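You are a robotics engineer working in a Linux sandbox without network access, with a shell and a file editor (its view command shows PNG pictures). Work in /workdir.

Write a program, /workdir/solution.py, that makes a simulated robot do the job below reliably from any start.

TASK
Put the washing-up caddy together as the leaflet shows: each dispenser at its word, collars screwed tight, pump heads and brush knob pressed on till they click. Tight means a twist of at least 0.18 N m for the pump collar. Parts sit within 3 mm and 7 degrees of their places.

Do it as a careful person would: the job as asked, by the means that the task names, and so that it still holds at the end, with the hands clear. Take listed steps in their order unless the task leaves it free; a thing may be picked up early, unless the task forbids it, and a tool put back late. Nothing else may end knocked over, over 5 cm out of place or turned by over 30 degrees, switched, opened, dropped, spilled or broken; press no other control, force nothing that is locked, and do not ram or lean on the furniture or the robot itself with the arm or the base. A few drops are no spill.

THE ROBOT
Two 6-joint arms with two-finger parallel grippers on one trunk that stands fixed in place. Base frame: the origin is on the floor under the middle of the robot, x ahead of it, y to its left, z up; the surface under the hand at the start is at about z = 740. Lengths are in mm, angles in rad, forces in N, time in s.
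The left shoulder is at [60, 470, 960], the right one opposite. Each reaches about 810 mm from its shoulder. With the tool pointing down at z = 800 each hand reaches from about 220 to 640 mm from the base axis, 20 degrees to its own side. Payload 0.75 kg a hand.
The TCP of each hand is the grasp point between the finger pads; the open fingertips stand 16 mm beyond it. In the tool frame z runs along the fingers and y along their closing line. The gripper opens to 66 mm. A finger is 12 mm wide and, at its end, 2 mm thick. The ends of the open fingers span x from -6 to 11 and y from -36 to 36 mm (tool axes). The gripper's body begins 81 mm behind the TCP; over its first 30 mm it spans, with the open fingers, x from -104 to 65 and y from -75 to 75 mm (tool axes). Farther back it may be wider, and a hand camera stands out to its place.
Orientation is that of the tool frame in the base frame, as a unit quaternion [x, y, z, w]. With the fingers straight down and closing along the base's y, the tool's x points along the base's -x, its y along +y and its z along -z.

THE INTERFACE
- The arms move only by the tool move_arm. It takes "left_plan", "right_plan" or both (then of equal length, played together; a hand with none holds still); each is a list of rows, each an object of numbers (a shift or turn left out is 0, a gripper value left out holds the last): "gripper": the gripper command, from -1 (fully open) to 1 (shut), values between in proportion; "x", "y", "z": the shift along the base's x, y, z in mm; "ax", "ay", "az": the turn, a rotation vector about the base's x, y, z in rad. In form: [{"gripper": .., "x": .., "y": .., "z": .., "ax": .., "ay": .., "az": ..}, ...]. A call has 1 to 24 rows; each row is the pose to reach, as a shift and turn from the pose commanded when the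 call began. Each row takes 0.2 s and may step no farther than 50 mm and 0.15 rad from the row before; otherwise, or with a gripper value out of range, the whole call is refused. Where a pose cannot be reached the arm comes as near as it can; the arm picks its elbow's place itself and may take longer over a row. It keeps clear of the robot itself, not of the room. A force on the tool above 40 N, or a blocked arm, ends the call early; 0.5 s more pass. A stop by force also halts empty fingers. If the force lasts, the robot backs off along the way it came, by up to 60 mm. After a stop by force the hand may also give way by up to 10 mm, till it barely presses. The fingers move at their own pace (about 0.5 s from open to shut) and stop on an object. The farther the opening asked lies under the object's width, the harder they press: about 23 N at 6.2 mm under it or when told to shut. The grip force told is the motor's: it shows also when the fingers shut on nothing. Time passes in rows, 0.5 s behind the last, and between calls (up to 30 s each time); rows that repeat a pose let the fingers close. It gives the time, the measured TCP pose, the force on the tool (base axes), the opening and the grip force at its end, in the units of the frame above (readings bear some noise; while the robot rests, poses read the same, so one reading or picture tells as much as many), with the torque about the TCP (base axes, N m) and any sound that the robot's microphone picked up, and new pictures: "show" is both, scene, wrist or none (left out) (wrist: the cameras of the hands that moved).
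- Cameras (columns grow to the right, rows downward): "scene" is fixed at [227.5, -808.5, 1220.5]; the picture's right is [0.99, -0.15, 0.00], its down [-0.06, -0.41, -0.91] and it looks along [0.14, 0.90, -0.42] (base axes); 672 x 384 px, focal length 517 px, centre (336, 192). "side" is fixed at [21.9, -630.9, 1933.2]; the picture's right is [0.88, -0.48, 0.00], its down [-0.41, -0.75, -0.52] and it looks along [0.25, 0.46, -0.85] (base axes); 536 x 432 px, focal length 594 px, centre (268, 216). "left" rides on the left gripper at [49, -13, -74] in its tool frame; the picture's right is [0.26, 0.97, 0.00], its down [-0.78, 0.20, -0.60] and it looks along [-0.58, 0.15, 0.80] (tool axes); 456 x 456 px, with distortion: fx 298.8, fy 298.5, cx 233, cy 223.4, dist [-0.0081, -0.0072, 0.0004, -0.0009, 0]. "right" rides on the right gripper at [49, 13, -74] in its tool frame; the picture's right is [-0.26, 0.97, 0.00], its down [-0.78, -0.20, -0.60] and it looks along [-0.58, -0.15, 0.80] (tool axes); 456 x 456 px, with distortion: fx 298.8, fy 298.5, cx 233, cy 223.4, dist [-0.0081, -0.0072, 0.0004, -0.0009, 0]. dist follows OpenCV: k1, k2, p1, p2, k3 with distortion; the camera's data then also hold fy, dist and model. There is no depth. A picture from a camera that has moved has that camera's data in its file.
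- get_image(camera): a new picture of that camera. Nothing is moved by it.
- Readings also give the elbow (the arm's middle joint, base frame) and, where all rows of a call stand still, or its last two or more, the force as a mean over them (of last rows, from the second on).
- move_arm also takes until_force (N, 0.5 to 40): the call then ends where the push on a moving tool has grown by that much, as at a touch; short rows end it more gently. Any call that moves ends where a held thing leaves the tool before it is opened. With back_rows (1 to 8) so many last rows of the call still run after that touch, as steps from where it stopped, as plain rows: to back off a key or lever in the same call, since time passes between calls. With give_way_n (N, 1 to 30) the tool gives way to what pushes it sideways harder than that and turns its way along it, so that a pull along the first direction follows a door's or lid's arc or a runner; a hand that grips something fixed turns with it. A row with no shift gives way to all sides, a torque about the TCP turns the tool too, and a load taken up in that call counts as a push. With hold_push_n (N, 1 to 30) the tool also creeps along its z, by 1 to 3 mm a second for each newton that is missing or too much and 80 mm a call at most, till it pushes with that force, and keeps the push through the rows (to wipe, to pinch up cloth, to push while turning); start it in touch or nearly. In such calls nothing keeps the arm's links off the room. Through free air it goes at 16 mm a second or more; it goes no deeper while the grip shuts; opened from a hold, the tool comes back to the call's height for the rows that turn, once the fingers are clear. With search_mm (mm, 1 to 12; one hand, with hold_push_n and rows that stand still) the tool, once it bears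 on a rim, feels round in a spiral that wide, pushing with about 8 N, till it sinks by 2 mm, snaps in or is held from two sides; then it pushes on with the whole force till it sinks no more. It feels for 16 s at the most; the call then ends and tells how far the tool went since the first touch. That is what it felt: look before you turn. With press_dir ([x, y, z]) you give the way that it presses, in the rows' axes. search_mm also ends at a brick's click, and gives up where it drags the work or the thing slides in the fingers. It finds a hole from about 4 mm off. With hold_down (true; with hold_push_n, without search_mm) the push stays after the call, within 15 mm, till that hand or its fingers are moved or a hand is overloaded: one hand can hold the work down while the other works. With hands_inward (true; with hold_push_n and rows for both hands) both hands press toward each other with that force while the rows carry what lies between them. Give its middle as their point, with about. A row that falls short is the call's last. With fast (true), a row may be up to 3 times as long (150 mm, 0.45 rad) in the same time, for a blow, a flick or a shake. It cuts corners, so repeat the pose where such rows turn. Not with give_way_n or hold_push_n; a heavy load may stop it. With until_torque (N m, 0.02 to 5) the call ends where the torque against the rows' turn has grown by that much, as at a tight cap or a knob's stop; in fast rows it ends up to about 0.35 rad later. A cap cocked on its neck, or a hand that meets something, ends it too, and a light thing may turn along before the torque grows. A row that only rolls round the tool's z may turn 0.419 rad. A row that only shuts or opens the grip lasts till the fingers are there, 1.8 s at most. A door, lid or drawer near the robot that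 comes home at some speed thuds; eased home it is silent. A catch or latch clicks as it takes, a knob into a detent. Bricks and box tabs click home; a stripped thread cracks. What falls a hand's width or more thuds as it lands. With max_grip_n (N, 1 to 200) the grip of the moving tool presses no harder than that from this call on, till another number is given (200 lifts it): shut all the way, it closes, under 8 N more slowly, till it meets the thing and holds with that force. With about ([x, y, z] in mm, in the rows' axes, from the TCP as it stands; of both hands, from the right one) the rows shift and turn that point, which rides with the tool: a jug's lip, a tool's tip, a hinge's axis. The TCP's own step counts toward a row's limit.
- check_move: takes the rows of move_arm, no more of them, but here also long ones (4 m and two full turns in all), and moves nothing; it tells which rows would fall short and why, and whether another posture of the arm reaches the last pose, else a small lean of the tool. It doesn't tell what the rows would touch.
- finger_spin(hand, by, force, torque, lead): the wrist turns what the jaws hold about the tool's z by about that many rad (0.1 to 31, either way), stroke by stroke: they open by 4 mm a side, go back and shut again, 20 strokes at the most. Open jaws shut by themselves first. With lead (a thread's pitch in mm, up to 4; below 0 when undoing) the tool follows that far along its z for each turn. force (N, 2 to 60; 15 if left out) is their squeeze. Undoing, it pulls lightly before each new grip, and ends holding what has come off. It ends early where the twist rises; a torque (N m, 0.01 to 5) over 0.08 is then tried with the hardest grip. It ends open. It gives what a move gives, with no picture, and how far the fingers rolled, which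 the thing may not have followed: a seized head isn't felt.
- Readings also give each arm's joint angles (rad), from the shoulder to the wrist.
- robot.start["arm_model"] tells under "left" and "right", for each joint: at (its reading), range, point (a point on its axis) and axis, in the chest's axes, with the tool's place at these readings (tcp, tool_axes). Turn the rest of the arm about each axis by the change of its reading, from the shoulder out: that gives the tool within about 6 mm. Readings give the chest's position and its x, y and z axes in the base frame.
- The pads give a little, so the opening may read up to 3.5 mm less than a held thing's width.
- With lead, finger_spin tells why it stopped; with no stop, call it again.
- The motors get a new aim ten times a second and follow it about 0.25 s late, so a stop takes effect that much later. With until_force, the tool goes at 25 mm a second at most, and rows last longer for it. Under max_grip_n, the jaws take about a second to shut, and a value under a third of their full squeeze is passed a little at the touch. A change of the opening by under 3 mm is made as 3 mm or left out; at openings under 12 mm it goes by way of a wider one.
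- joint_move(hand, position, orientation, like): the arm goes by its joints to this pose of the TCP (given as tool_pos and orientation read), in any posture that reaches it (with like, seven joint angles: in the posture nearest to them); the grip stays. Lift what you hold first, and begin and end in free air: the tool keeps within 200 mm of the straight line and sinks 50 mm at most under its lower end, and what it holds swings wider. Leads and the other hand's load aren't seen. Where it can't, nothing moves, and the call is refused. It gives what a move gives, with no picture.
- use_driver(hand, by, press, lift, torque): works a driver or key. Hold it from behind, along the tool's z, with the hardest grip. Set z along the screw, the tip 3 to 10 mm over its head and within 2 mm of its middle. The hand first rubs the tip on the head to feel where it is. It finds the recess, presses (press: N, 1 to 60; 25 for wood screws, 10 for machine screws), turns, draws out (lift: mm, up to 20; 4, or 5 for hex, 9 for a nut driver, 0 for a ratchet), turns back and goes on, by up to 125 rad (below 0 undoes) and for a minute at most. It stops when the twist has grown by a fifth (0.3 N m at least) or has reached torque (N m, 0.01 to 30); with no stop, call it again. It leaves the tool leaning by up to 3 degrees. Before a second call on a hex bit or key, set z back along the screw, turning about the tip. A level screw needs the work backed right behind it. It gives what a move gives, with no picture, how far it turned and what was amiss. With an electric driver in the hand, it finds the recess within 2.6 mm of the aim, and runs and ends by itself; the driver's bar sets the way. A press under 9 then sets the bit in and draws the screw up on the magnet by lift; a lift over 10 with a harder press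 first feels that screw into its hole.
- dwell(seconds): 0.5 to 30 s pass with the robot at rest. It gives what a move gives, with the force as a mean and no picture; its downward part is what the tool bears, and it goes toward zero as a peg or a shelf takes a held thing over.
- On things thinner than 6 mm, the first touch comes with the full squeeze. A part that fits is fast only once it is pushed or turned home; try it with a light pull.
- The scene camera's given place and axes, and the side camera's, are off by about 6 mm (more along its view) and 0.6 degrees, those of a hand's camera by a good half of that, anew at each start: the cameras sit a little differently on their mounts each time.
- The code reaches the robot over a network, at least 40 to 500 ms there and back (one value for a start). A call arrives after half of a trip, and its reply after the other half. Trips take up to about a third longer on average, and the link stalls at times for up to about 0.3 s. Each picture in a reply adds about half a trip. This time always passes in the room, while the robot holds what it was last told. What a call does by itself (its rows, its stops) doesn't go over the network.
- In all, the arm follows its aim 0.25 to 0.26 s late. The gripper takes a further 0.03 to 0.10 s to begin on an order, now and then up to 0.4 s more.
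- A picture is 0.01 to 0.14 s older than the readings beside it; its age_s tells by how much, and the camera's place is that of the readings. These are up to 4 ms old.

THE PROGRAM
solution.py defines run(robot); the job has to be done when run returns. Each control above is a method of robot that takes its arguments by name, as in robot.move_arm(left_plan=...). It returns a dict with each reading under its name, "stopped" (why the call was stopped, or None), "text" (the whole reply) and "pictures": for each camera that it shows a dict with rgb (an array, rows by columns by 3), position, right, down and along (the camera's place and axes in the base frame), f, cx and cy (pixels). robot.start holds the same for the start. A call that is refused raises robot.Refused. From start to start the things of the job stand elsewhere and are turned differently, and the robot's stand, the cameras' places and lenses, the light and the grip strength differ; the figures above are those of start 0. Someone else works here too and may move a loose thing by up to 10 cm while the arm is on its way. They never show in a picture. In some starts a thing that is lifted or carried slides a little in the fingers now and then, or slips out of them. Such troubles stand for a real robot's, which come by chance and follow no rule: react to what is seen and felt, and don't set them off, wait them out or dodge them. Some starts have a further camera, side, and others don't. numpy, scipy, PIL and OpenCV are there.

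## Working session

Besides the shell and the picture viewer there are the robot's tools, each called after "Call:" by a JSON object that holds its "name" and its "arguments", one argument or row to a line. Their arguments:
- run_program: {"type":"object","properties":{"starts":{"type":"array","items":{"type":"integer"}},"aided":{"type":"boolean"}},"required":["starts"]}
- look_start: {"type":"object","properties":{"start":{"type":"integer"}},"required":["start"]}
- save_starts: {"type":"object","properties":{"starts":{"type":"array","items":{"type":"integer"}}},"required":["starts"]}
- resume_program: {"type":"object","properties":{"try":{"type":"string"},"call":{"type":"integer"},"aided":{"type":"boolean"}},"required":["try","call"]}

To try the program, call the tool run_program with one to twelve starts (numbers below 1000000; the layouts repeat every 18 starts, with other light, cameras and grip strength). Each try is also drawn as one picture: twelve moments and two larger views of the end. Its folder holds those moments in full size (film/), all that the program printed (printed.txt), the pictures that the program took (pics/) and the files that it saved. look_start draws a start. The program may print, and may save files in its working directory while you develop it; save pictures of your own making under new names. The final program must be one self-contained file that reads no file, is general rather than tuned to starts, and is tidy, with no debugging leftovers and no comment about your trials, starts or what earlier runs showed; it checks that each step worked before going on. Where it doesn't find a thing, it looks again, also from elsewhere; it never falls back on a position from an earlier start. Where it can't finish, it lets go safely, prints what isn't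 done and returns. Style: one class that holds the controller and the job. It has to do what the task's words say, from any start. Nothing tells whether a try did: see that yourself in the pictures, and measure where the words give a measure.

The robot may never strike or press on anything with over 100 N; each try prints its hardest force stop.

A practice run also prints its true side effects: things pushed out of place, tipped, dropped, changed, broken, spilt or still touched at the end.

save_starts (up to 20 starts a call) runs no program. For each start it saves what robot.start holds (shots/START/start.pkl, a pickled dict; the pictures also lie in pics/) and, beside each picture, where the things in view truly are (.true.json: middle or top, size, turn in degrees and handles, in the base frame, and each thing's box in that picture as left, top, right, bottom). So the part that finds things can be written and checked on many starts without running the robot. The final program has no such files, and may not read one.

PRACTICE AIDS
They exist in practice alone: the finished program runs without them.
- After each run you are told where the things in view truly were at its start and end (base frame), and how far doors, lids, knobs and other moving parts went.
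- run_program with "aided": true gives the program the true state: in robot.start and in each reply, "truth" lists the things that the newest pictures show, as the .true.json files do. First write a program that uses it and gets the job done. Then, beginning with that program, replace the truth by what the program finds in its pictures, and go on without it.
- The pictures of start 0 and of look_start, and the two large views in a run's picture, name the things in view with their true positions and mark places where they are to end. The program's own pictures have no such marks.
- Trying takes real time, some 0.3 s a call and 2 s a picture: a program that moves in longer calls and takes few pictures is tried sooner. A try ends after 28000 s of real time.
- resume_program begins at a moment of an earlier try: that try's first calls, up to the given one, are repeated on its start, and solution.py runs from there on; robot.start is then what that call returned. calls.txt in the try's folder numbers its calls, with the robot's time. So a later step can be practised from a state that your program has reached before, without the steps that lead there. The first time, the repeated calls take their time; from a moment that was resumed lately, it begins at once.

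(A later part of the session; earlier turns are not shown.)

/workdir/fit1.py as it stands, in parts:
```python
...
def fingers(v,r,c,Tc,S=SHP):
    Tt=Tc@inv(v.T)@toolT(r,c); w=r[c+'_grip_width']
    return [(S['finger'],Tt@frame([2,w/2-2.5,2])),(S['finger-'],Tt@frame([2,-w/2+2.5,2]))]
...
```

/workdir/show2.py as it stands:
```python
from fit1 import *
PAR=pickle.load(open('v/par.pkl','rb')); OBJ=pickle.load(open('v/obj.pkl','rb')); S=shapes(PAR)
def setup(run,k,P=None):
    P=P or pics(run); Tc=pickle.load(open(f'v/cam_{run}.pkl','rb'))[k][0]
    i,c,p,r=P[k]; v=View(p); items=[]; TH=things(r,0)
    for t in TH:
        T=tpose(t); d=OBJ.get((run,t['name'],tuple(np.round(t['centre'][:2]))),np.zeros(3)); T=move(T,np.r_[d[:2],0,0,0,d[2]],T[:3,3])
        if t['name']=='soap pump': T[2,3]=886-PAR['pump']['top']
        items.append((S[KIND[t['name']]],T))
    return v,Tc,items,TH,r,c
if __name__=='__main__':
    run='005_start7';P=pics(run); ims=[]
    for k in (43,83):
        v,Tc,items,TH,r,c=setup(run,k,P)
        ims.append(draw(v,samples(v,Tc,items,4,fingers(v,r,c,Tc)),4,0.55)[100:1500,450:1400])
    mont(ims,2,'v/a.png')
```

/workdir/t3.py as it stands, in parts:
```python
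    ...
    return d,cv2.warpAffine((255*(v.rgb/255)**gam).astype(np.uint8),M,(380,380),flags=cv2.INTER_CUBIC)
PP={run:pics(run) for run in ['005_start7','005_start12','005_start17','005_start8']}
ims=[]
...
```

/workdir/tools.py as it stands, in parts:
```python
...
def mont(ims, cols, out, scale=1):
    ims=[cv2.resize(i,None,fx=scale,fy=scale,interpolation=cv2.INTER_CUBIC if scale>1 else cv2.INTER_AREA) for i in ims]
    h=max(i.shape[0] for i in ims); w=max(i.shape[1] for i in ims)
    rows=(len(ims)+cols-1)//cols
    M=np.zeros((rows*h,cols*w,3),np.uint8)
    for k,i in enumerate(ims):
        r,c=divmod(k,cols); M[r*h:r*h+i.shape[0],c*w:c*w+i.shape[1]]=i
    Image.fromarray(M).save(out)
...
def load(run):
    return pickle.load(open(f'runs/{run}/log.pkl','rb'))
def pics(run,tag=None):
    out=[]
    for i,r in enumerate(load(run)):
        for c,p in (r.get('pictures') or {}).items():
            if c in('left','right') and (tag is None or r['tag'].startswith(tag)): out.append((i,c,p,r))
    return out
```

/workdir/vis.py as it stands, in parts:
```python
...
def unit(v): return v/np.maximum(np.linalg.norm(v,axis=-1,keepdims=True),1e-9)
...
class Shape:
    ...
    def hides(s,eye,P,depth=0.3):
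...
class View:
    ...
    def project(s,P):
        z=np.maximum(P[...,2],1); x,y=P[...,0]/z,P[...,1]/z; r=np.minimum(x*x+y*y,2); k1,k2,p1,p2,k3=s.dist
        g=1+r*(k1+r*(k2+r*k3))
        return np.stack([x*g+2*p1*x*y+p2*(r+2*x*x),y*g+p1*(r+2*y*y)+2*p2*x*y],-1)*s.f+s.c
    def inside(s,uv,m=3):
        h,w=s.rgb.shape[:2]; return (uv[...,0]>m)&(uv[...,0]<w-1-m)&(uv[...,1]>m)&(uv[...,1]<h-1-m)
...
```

View /workdir/v/a.png

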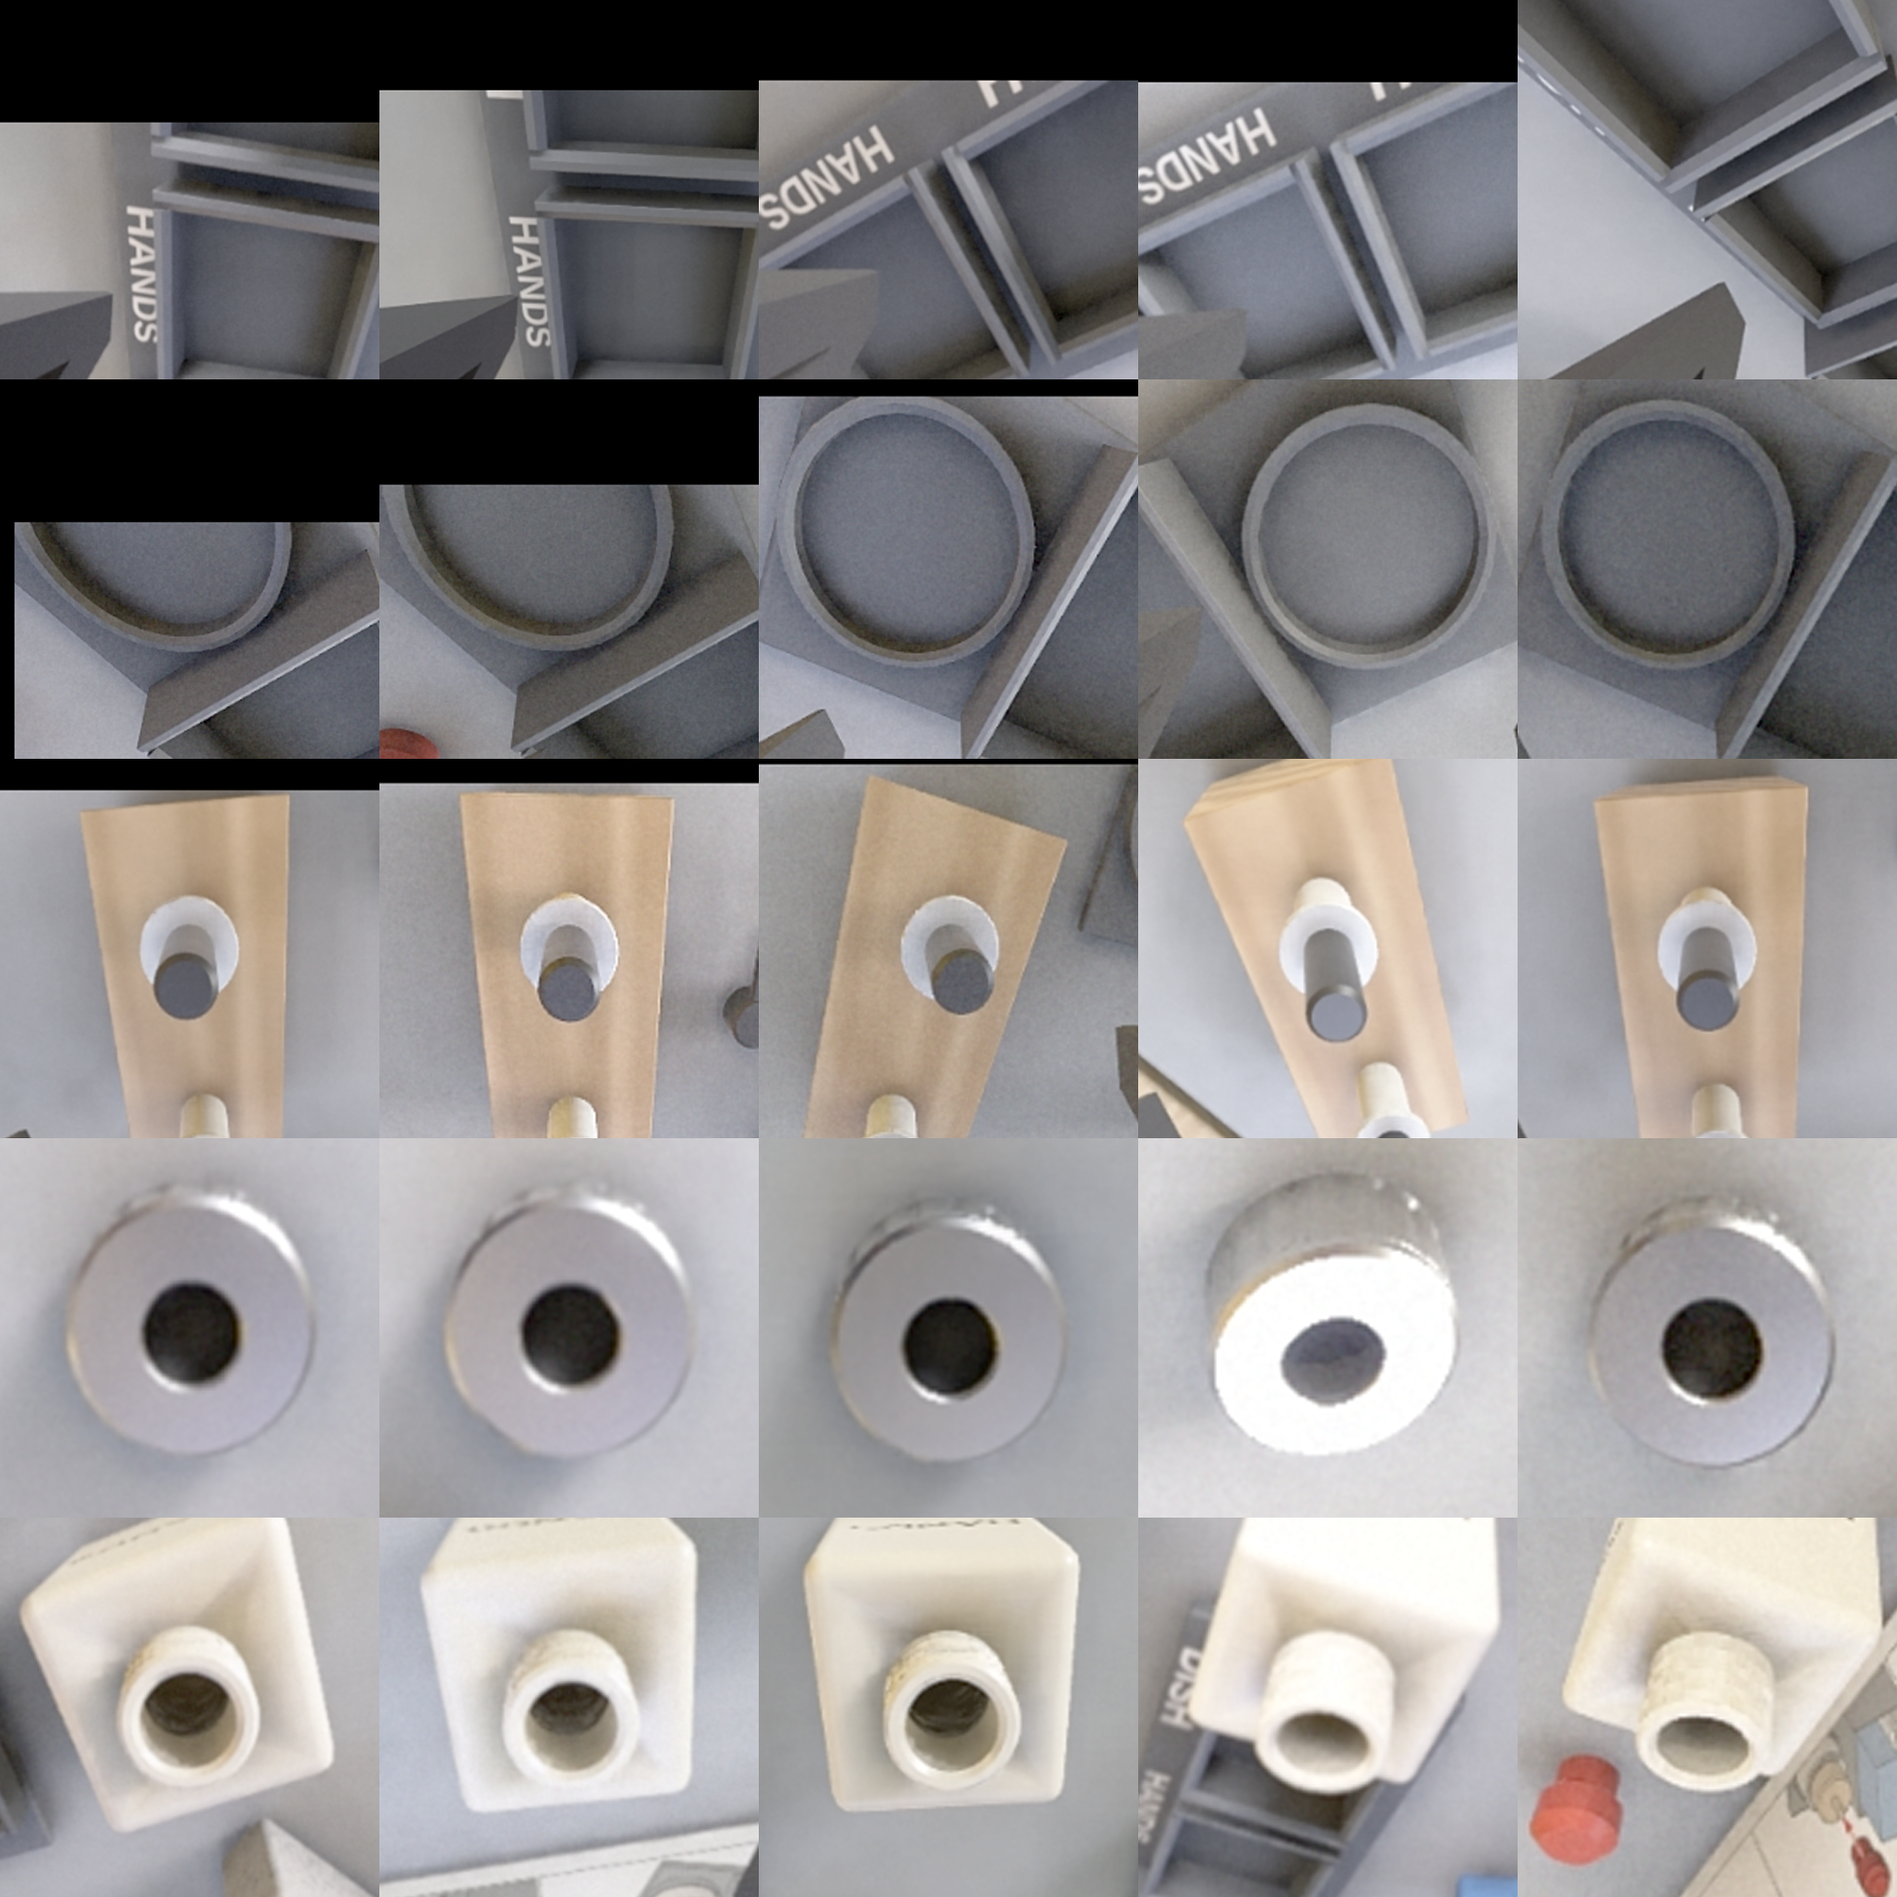

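```bash
cd /workdir && cat > sect.py <<'E'
from show2 import *
RUNS=['005_start7','005_start12','005_start17','005_start8']
def views():
    for run in RUNS:
        P=pics(run); CAM=pickle.load(open(f'v/cam_{run}.pkl','rb'))
        for k in CAM:
            if CAM[k][1]>0.5 and P[k][3]['tag'][:4]!='fing': yield setup(run,k,P)
def section(jobs,res=0.1):
    acc=[0]*len(jobs); cnt=[0]*len(jobs)
    for v,Tc,items,TH,r,c in views():
        gx=cv2.Sobel(v.img,-1,1,0)/8; gy=cv2.Sobel(v.img,-1,0,1)/8
        for j,(kind,mode,(u0,u1,z0,z1),at) in enumerate(jobs):
            for t,(sh,T) in zip(TH,items):
                if KIND[t['name']]!=kind: continue
                U,Z=np.meshgrid(np.arange(u0,u1,res),np.arange(z1,z0,-res)); W=inv(Tc)@T
                for s in (np.arange(12)*np.pi/6 if mode=='r' else (-12,-4,4,12)):
                    if mode=='x': P=np.stack([U,U*0+at+s,Z],-1); d=[0,1,0]
                    elif mode=='y': P=np.stack([U*0+at+s,U,Z],-1); d=[1,0,0]
                    else: P=np.stack([at+U*np.cos(s),U*np.sin(s),Z],-1); d=[-np.sin(s),np.cos(s),0]
                    m=P.mean((0,1)); C=app(W,m)
                    if not 20<np.linalg.norm(C)<260 or not v.inside(v.project(C),15): continue
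                    mw=app(T,[m])
                    if any(s_.hides(app(inv(Tf),Tc[:3,3]),app(inv(Tf),mw))[0] for s_,Tf in fingers(v,r,c,Tc)): continue
                    uv=v.project(app(W,P)).astype(np.float32); tn=unit(v.project(app(W,m+d))-v.project(C))
                    g=np.sqrt(((cv2.remap(gx,uv,None,cv2.INTER_CUBIC)*tn[1]-cv2.remap(gy,uv,None,cv2.INTER_CUBIC)*tn[0])**2).mean(2)).astype(np.float32)
                    g=g/(g+0.03); px=np.linalg.norm(C)/300/res
                    g=cv2.GaussianBlur(g,(0,0),0.3*px)-cv2.GaussianBlur(g,(0,0),1.2*px)
                    acc[j]=acc[j]+g/px; cnt[j]+=1
    ims=[]
    for a,(kind,mode,(u0,u1,z0,z1),at),n in zip(acc,jobs,cnt):
        a=np.clip(a/a.max(),0,1); im=cv2.applyColorMap((255*a).astype(np.uint8),cv2.COLORMAP_INFERNO)[...,::-1].copy()
        mx=(a==cv2.dilate(a,np.ones((9,9))))&(a>0.35)
        print(kind,mode,n,[(round(u0+i*res,1),round(z1-j*res,1),round(float(a[j,i]),2)) for j,i in zip(*np.nonzero(mx))])
        cv2.putText(im,f'{kind} {mode} {u0}..{u1} z{z0}..{z1}',(2,12),0,0.42,(0,255,0)); ims.append(cv2.resize(im,None,fx=1.25,fy=1.25))
    return ims
if __name__=='__main__':
    mont(section([('caddy','x',(-145,-120,0,38),0),('caddy','x',(-87,-62,0,38),0),('caddy','x',(-20,5,5,45),0),('caddy','x',(60,85,5,45),0),('caddy','y',(-50,-20,0,38),-107),('caddy','y',(20,50,0,38),-107),('caddy','y',(-50,-25,0,45),34),('caddy','y',(25,50,0,45),34),('caddy','r',(20,40,0,25),106),('caddy','x',(128,148,-3,25),0)]),5,'v/a.png')
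E
time python3 sect.py
```

```text
caddy x 67 [(np.float64(-136.9), np.float64(33.2), 0.51), (np.float64(-139.7), np.float64(32.5), 0.48), (np.float64(-135.6), np.float64(31.0), 1.0), (np.float64(-138.9), np.float64(30.6), 0.54), (np.float64(-136.2), np.float64(28.1), 0.38), (np.float64(-137.7), np.float64(27.8), 0.74), (np.float64(-133.8), np.float64(27.3), 0.69), (np.float64(-136.9), np.float64(25.6), 0.69), (np.float64(-132.6), np.float64(24.3), 0.51), (np.float64(-133.0), np.float64(22.7), 0.37), (np.float64(-135.0), np.float64(20.3), 0.38), (np.float64(-134.1), np.float64(17.1), 0.39), (np.float64(-130.5), np.float64(17.0), 0.38), (np.float64(-139.1), np.float64(14.4), 0.57), (np.float64(-129.4), np.float64(14.4), 0.37), (np.float64(-139.7), np.float64(12.3), 0.56), (np.float64(-140.0), np.float64(10.0), 0.36), (np.float64(-137.6), np.float64(9.4), 0.77), (np.float64(-140.5), np.float64(8.9), 0.4), (np.float64(-138.3), np.float64(5.8), 0.41), (np.float64(-135.2), np.float64(0.7), 0.56)]
caddy x 109 [(np.float64(-80.4), np.float64(38.0), 0.41), (np.float64(-83.9), np.float64(36.0), 0.39), (np.float64(-70.1), np.float64(35.9), 0.37), (np.float64(-79.9), np.float64(35.7), 0.44), (np.float64(-71.4), np.float64(34.4), 0.37), (np.float64(-72.9), np.float64(34.2), 0.49), (np.float64(-79.9), np.float64(33.9), 0.43), (np.float64(-81.4), np.float64(32.2), 0.43), (np.float64(-70.7), np.float64(32.2), 0.54), (np.float64(-85.4), np.float64(31.2), 0.41), (np.float64(-69.1), np.float64(31.0), 0.45), (np.float64(-72.9), np.float64(30.9), 0.39), (np.float64(-70.2), np.float64(30.8), 0.67), (np.float64(-79.1), np.float64(30.7), 1.0), (np.float64(-68.7), np.float64(29.9), 0.46), (np.float64(-80.9), np.float64(29.6), 0.44), (np.float64(-78.8), np.float64(29.2), 0.8), (np.float64(-71.8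), np.float64(29.1), 0.82), (np.float64(-78.2), np.float64(28.7), 0.78), (np.float64(-83.0), np.float64(28.3), 0.95), (np.float64(-82.6), np.float64(27.1), 0.92), (np.float64(-67.4), np.float64(26.8), 0.8), (np.float64(-69.2), np.float64(26.0), 0.46), (np.float64(-81.9), np.float64(24.9), 0.41), (np.float64(-77.9), np.float64(24.9), 0.41), (np.float64(-70.6), np.float64(24.1), 0.55), (np.float64(-77.2), np.float64(22.3), 0.43), (np.float64(-79.4), np.float64(21.4), 0.57), (np.float64(-66.7), np.float64(21.1), 0.41), (np.float64(-65.8), np.float64(19.8), 0.48), (np.float64(-81.6), np.float64(19.4), 0.45), (np.float64(-65.6), np.float64(19.2), 0.49), (np.float64(-76.5), np.float64(18.1), 0.47), (np.float64(-83.8), np.float64(17.4), 0.36), (np.float64(-65.6), np.float64(17.3), 0.52), (np.float64(-77.2), np.float64(17.1), 0.5), (np.float64(-76.8), np.float64(15.1), 0.4), (np.float64(-64.6), np.float64(13.7), 0.44), (np.float64(-75.8), np.float64(12.2), 0.36), (np.float64(-72.4), np.float64(12.1), 0.36), (np.float64(-64.1), np.float64(12.1), 0.52), (np.float64(-80.6), np.float64(11.5), 0.37), (np.float64(-82.8), np.float64(10.8), 0.46), (np.float64(-82.5), np.float64(9.3), 0.43), (np.float64(-67.4), np.float64(8.6), 0.6), (np.float64(-75.2), np.float64(4.5), 0.37)]
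caddy x 105 [(np.float64(-4.9), np.float64(42.4), 0.42), (np.float64(-4.4), np.float64(41.4), 0.4), (np.float64(-2.7), np.float64(40.4), 1.0), (np.float64(-15.3), np.float64(39.8), 0.39), (np.float64(-1.1), np.float64(39.2), 0.46), (np.float64(-4.7), np.float64(38.9), 0.79), (np.float64(0.4), np.float64(37.5), 0.9), (np.float64(-0.4), np.float64(36.6), 0.84), (np.float64(1.5), np.float64(34.8), 0.39), (np.float64(-2.6), np.float64(34.0), 0.38), (np.float64(-11.2), np.float64(33.9), 0.55), (np.float64(-4.7), np.float64(32.5), 0.43), (np.float64(-10.4), np.float64(32.3), 0.41), (np.float64(-14.9), np.float64(31.9), 0.48), (np.float64(-13.2), np.float64(30.5), 0.58), (np.float64(-18.2), np.float64(29.3), 0.42), (np.float64(-11.6), np.float64(28.8), 0.67), (np.float64(-12.4), np.float64(27.9), 0.59), (np.float64(-16.8), np.float64(27.6), 0.75), (np.float64(-4.5), np.float64(26.7), 0.48), (np.float64(-10.2), np.float64(26.1), 0.51), (np.float64(-8.0), np.float64(25.9), 0.38), (np.float64(-15.6), np.float64(25.4), 0.52), (np.float64(-8.6), np.float64(24.8), 0.53), (np.float64(-13.0), np.float64(22.7), 0.46), (np.float64(-15.7), np.float64(21.8), 0.36), (np.float64(-1.8), np.float64(20.5), 0.39), (np.float64(-11.4), np.float64(19.0), 0.39), (np.float64(0.3), np.float64(18.3), 0.37), (np.float64(-18.2), np.float64(17.4), 0.5), (np.float64(-19.4), np.float64(15.4), 0.36), (np.float64(0.9), np.float64(14.7), 0.35), (np.float64(-1.2), np.float64(13.9), 0.35), (np.float64(-15.4), np.float64(12.7), 0.38), (np.float64(3.3), np.float64(11.8), 0.45), (np.float64(-17.8), np.float64(10.9), 0.45), (np.float64(1.0), np.float64(10.1), 0.58), (np.float64(-16.6), np.float64(9.8), 0.53), (np.float64(-1.1), np.float64(8.2), 0.46), (np.float64(-3.3), np.float64(5.9), 0.46)]
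caddy x 127 [(np.float64(76.4), np.float64(45.0), 0.37), (np.float64(74.2), np.float64(42.6), 0.57), (np.float64(67.4), np.float64(42.5), 0.49), (np.float64(70.5), np.float64(40.9), 0.74), (np.float64(71.1), np.float64(40.8), 0.77), (np.float64(69.5), np.float64(39.6), 0.52), (np.float64(71.3), np.float64(39.6), 0.62), (np.float64(72.5), np.float64(38.7), 0.8), (np.float64(71.8), np.float64(37.9), 0.72), (np.float64(67.8), np.float64(36.8), 1.0), (np.float64(66.5), np.float64(35.1), 0.43), (np.float64(69.7), np.float64(35.1), 0.53), (np.float64(66.4), np.float64(34.6), 0.43), (np.float64(66.3), np.float64(31.3), 0.53), (np.float64(82.5), np.float64(31.1), 0.38), (np.float64(66.4), np.float64(29.5), 0.42), (np.float64(63.2), np.float64(22.0), 0.37), (np.float64(62.5), np.float64(20.6), 0.38), (np.float64(76.9), np.float64(19.2), 0.43), (np.float64(66.8), np.float64(19.0), 0.48), (np.float64(73.9), np.float64(16.3), 0.44), (np.float64(77.8), np.float64(15.2), 0.39), (np.float64(73.9), np.float64(14.8), 0.4), (np.float64(77.3), np.float64(13.6), 0.36), (np.float64(76.8), np.float64(12.7), 0.35), (np.float64(74.3), np.float64(9.8), 0.36), (np.float64(69.0), np.float64(9.0), 0.57), (np.float64(71.9), np.float64(8.1), 0.42)]
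caddy y 94 [(np.float64(-38.9), np.float64(38.0), 0.48), (np.float64(-37.0), np.float64(35.8), 0.39), (np.float64(-23.8), np.float64(35.7), 0.38), (np.float64(-33.8), np.float64(35.0), 0.48), (np.float64(-26.5), np.float64(34.6), 0.43), (np.float64(-20.1), np.float64(34.4), 0.4), (np.float64(-35.3), np.float64(34.2), 0.58), (np.float64(-32.5), np.float64(33.7), 0.5), (np.float64(-34.4), np.float64(33.5), 0.53), (np.float64(-31.5), np.float64(32.9), 0.49), (np.float64(-33.4), np.float64(32.4), 0.71), (np.float64(-30.4), np.float64(31.7), 0.61), (np.float64(-32.5), np.float64(31.6), 0.7), (np.float64(-29.1), np.float64(30.4), 0.85), (np.float64(-27.4), np.float64(29.8), 0.48), (np.float64(-24.9), np.float64(29.0), 0.49), (np.float64(-27.3), np.float64(28.4), 0.49), (np.float64(-29.6), np.float64(28.3), 0.9), (np.float64(-25.2), np.float64(26.8), 1.0), (np.float64(-25.6), np.float64(25.8), 0.78), (np.float64(-41.1), np.float64(24.0), 0.4), (np.float64(-24.5), np.float64(23.8), 0.48), (np.float64(-29.8), np.float64(23.1), 0.37), (np.float64(-35.6), np.float64(21.7), 0.42), (np.float64(-21.1), np.float64(21.3), 0.36), (np.float64(-20.1), np.float64(20.1), 0.35), (np.float64(-37.5), np.float64(19.4), 0.4), (np.float64(-38.4), np.float64(18.3), 0.44), (np.float64(-46.3), np.float64(17.6), 0.38), (np.float64(-40.3), np.float64(15.4), 0.38), (np.float64(-42.1), np.float64(15.1), 0.51), (np.float64(-37.9), np.float64(15.1), 0.39), (np.float64(-36.4), np.float64(14.2), 0.61), (np.float64(-29.3), np.float64(13.7), 0.45), (np.float64(-41.8), np.float64(12.9), 0.36), (np.float64(-34.8), np.float64(12.3), 0.55), (np.float64(-48.6), np.float64(11.7), 0.38), (np.float64(-38.0), np.float64(11.3), 0.46), (np.float64(-44.9), np.float64(11.2), 0.51), (np.float64(-38.7), np.float64(11.2), 0.46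), (np.float64(-42.9), np.float64(10.6), 0.55), (np.float64(-29.6), np.float64(10.6), 0.38), (np.float64(-33.1), np.float64(10.5), 0.62), (np.float64(-47.5), np.float64(9.6), 0.36), (np.float64(-25.6), np.float64(8.7), 0.42), (np.float64(-39.9), np.float64(8.6), 0.41), (np.float64(-33.1), np.float64(8.1), 0.47), (np.float64(-45.9), np.float64(7.7), 0.73), (np.float64(-30.8), np.float64(7.6), 0.36), (np.float64(-34.8), np.float64(4.8), 0.36), (np.float64(-43.1), np.float64(4.4), 0.37), (np.float64(-47.9), np.float64(4.2), 0.47), (np.float64(-28.3), np.float64(3.6), 0.44), (np.float64(-39.6), np.float64(3.5), 0.36), (np.float64(-47.1), np.float64(3.1), 0.43), (np.float64(-46.7), np.float64(2.4), 0.43), (np.float64(-41.0), np.float64(0.8), 0.35), (np.float64(-23.0), np.float64(0.1), 0.44)]
caddy y 82 [(np.float64(36.0), np.float64(38.0), 0.37), (np.float64(28.3), np.float64(35.1), 0.45), (np.float64(24.1), np.float64(33.4), 0.4), (np.float64(29.4), np.float64(33.2), 0.54), (np.float64(27.0), np.float64(32.2), 0.58), (np.float64(27.9), np.float64(30.7), 1.0), (np.float64(26.0), np.float64(30.2), 0.45), (np.float64(30.4), np.float64(29.7), 0.45), (np.float64(23.5), np.float64(28.0), 0.39), (np.float64(30.2), np.float64(27.4), 0.45), (np.float64(26.6), np.float64(27.2), 0.57), (np.float64(25.8), np.float64(26.3), 0.63), (np.float64(28.6), np.float64(25.0), 0.43), (np.float64(29.4), np.float64(23.7), 0.37), (np.float64(32.1), np.float64(23.0), 0.77), (np.float64(35.6), np.float64(20.5), 0.38), (np.float64(28.0), np.float64(20.4), 0.44), (np.float64(34.1), np.float64(17.4), 0.37), (np.float64(31.8), np.float64(16.2), 0.37), (np.float64(32.5), np.float64(14.8), 0.42), (np.float64(45.9), np.float64(7.8), 0.73), (np.float64(37.1), np.float64(6.6), 0.52), (np.float64(42.7), np.float64(6.2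), 0.42), (np.float64(47.4), np.float64(5.1), 0.83), (np.float64(44.8), np.float64(2.5), 0.59), (np.float64(38.7), np.float64(2.1), 0.42), (np.float64(46.2), np.float64(0.2), 0.41), (np.float64(36.4), np.float64(0.1), 0.36), (np.float64(43.3), np.float64(0.1), 0.36)]
caddy y 147 [(np.float64(-42.4), np.float64(41.9), 0.57), (np.float64(-44.3), np.float64(41.3), 0.54), (np.float64(-40.8), np.float64(40.2), 1.0), (np.float64(-42.6), np.float64(38.5), 0.84), (np.float64(-38.6), np.float64(37.5), 0.8), (np.float64(-40.9), np.float64(36.1), 0.36), (np.float64(-38.7), np.float64(34.4), 0.47), (np.float64(-46.0), np.float64(13.4), 0.43), (np.float64(-46.0), np.float64(11.3), 0.46), (np.float64(-46.6), np.float64(8.3), 0.64), (np.float64(-46.7), np.float64(3.1), 0.71), (np.float64(-45.8), np.float64(1.2), 0.42)]
caddy y 109 [(np.float64(31.7), np.float64(45.0), 0.42), (np.float64(33.2), np.float64(43.8), 0.36), (np.float64(35.8), np.float64(43.5), 0.4), (np.float64(31.5), np.float64(41.5), 0.36), (np.float64(40.7), np.float64(40.3), 0.93), (np.float64(38.7), np.float64(40.1), 0.4), (np.float64(35.3), np.float64(39.5), 0.55), (np.float64(42.1), np.float64(38.6), 0.81), (np.float64(37.1), np.float64(37.8), 1.0), (np.float64(38.0), np.float64(36.5), 0.98), (np.float64(42.7), np.float64(34.0), 0.38)]
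caddy r 364 [(np.float64(30.7), np.float64(19.6), 0.45), (np.float64(32.4), np.float64(17.4), 0.91), (np.float64(28.6), np.float64(15.7), 1.0), (np.float64(33.2), np.float64(10.9), 0.39), (np.float64(29.0), np.float64(9.6), 0.35)]
caddy x 117 [(np.float64(133.4), np.float64(25.0), 0.36), (np.float64(139.6), np.float64(24.2), 0.4), (np.float64(141.3), np.float64(22.7), 0.39), (np.float64(137.5), np.float64(20.4), 0.65), (np.float64(134.1), np.float64(19.1), 0.45), (np.float64(136.2), np.float64(18.9), 0.77), (np.float64(137.7), np.float64(18.9), 0.59), (np.float64(138.1), np.float64(17.5), 0.45), (np.float64(136.4), np.float64(17.2), 0.53), (np.float64(134.5), np.float64(17.1), 0.86), (np.float64(131.8), np.float64(14.9), 0.49), (np.float64(134.9), np.float64(14.8), 0.9), (np.float64(147.9), np.float64(14.8), 0.5), (np.float64(141.1), np.float64(14.2), 0.41), (np.float64(142.9), np.float64(13.6), 0.58), (np.float64(140.4), np.float64(13.4), 0.35), (np.float64(146.5), np.float64(13.0), 0.47), (np.float64(133.3), np.float64(12.5), 0.48), (np.float64(145.1), np.float64(11.0), 0.5), (np.float64(132.0), np.float64(10.1), 0.67), (np.float64(139.8), np.float64(9.5), 0.68), (np.float64(138.8), np.float64(8.2), 0.43), (np.float64(140.2), np.float64(7.8), 0.73), (np.float64(134.6), np.float64(6.4), 0.38), (np.float64(136.7), np.float64(4.3), 0.48), (np.float64(140.7), np.float64(4.3), 1.0), (np.float64(132.9), np.float64(3.4), 0.47), (np.float64(135.3), np.float64(2.7), 0.42), (np.float64(142.7), np.float64(0.5), 0.36), (np.float64(137.3), np.float64(-0.4), 0.65), (np.float64(136.5), np.float64(-2.1), 0.71)]
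real	0m57.447s
user	0m57.064s
sys	0m2.030s
```

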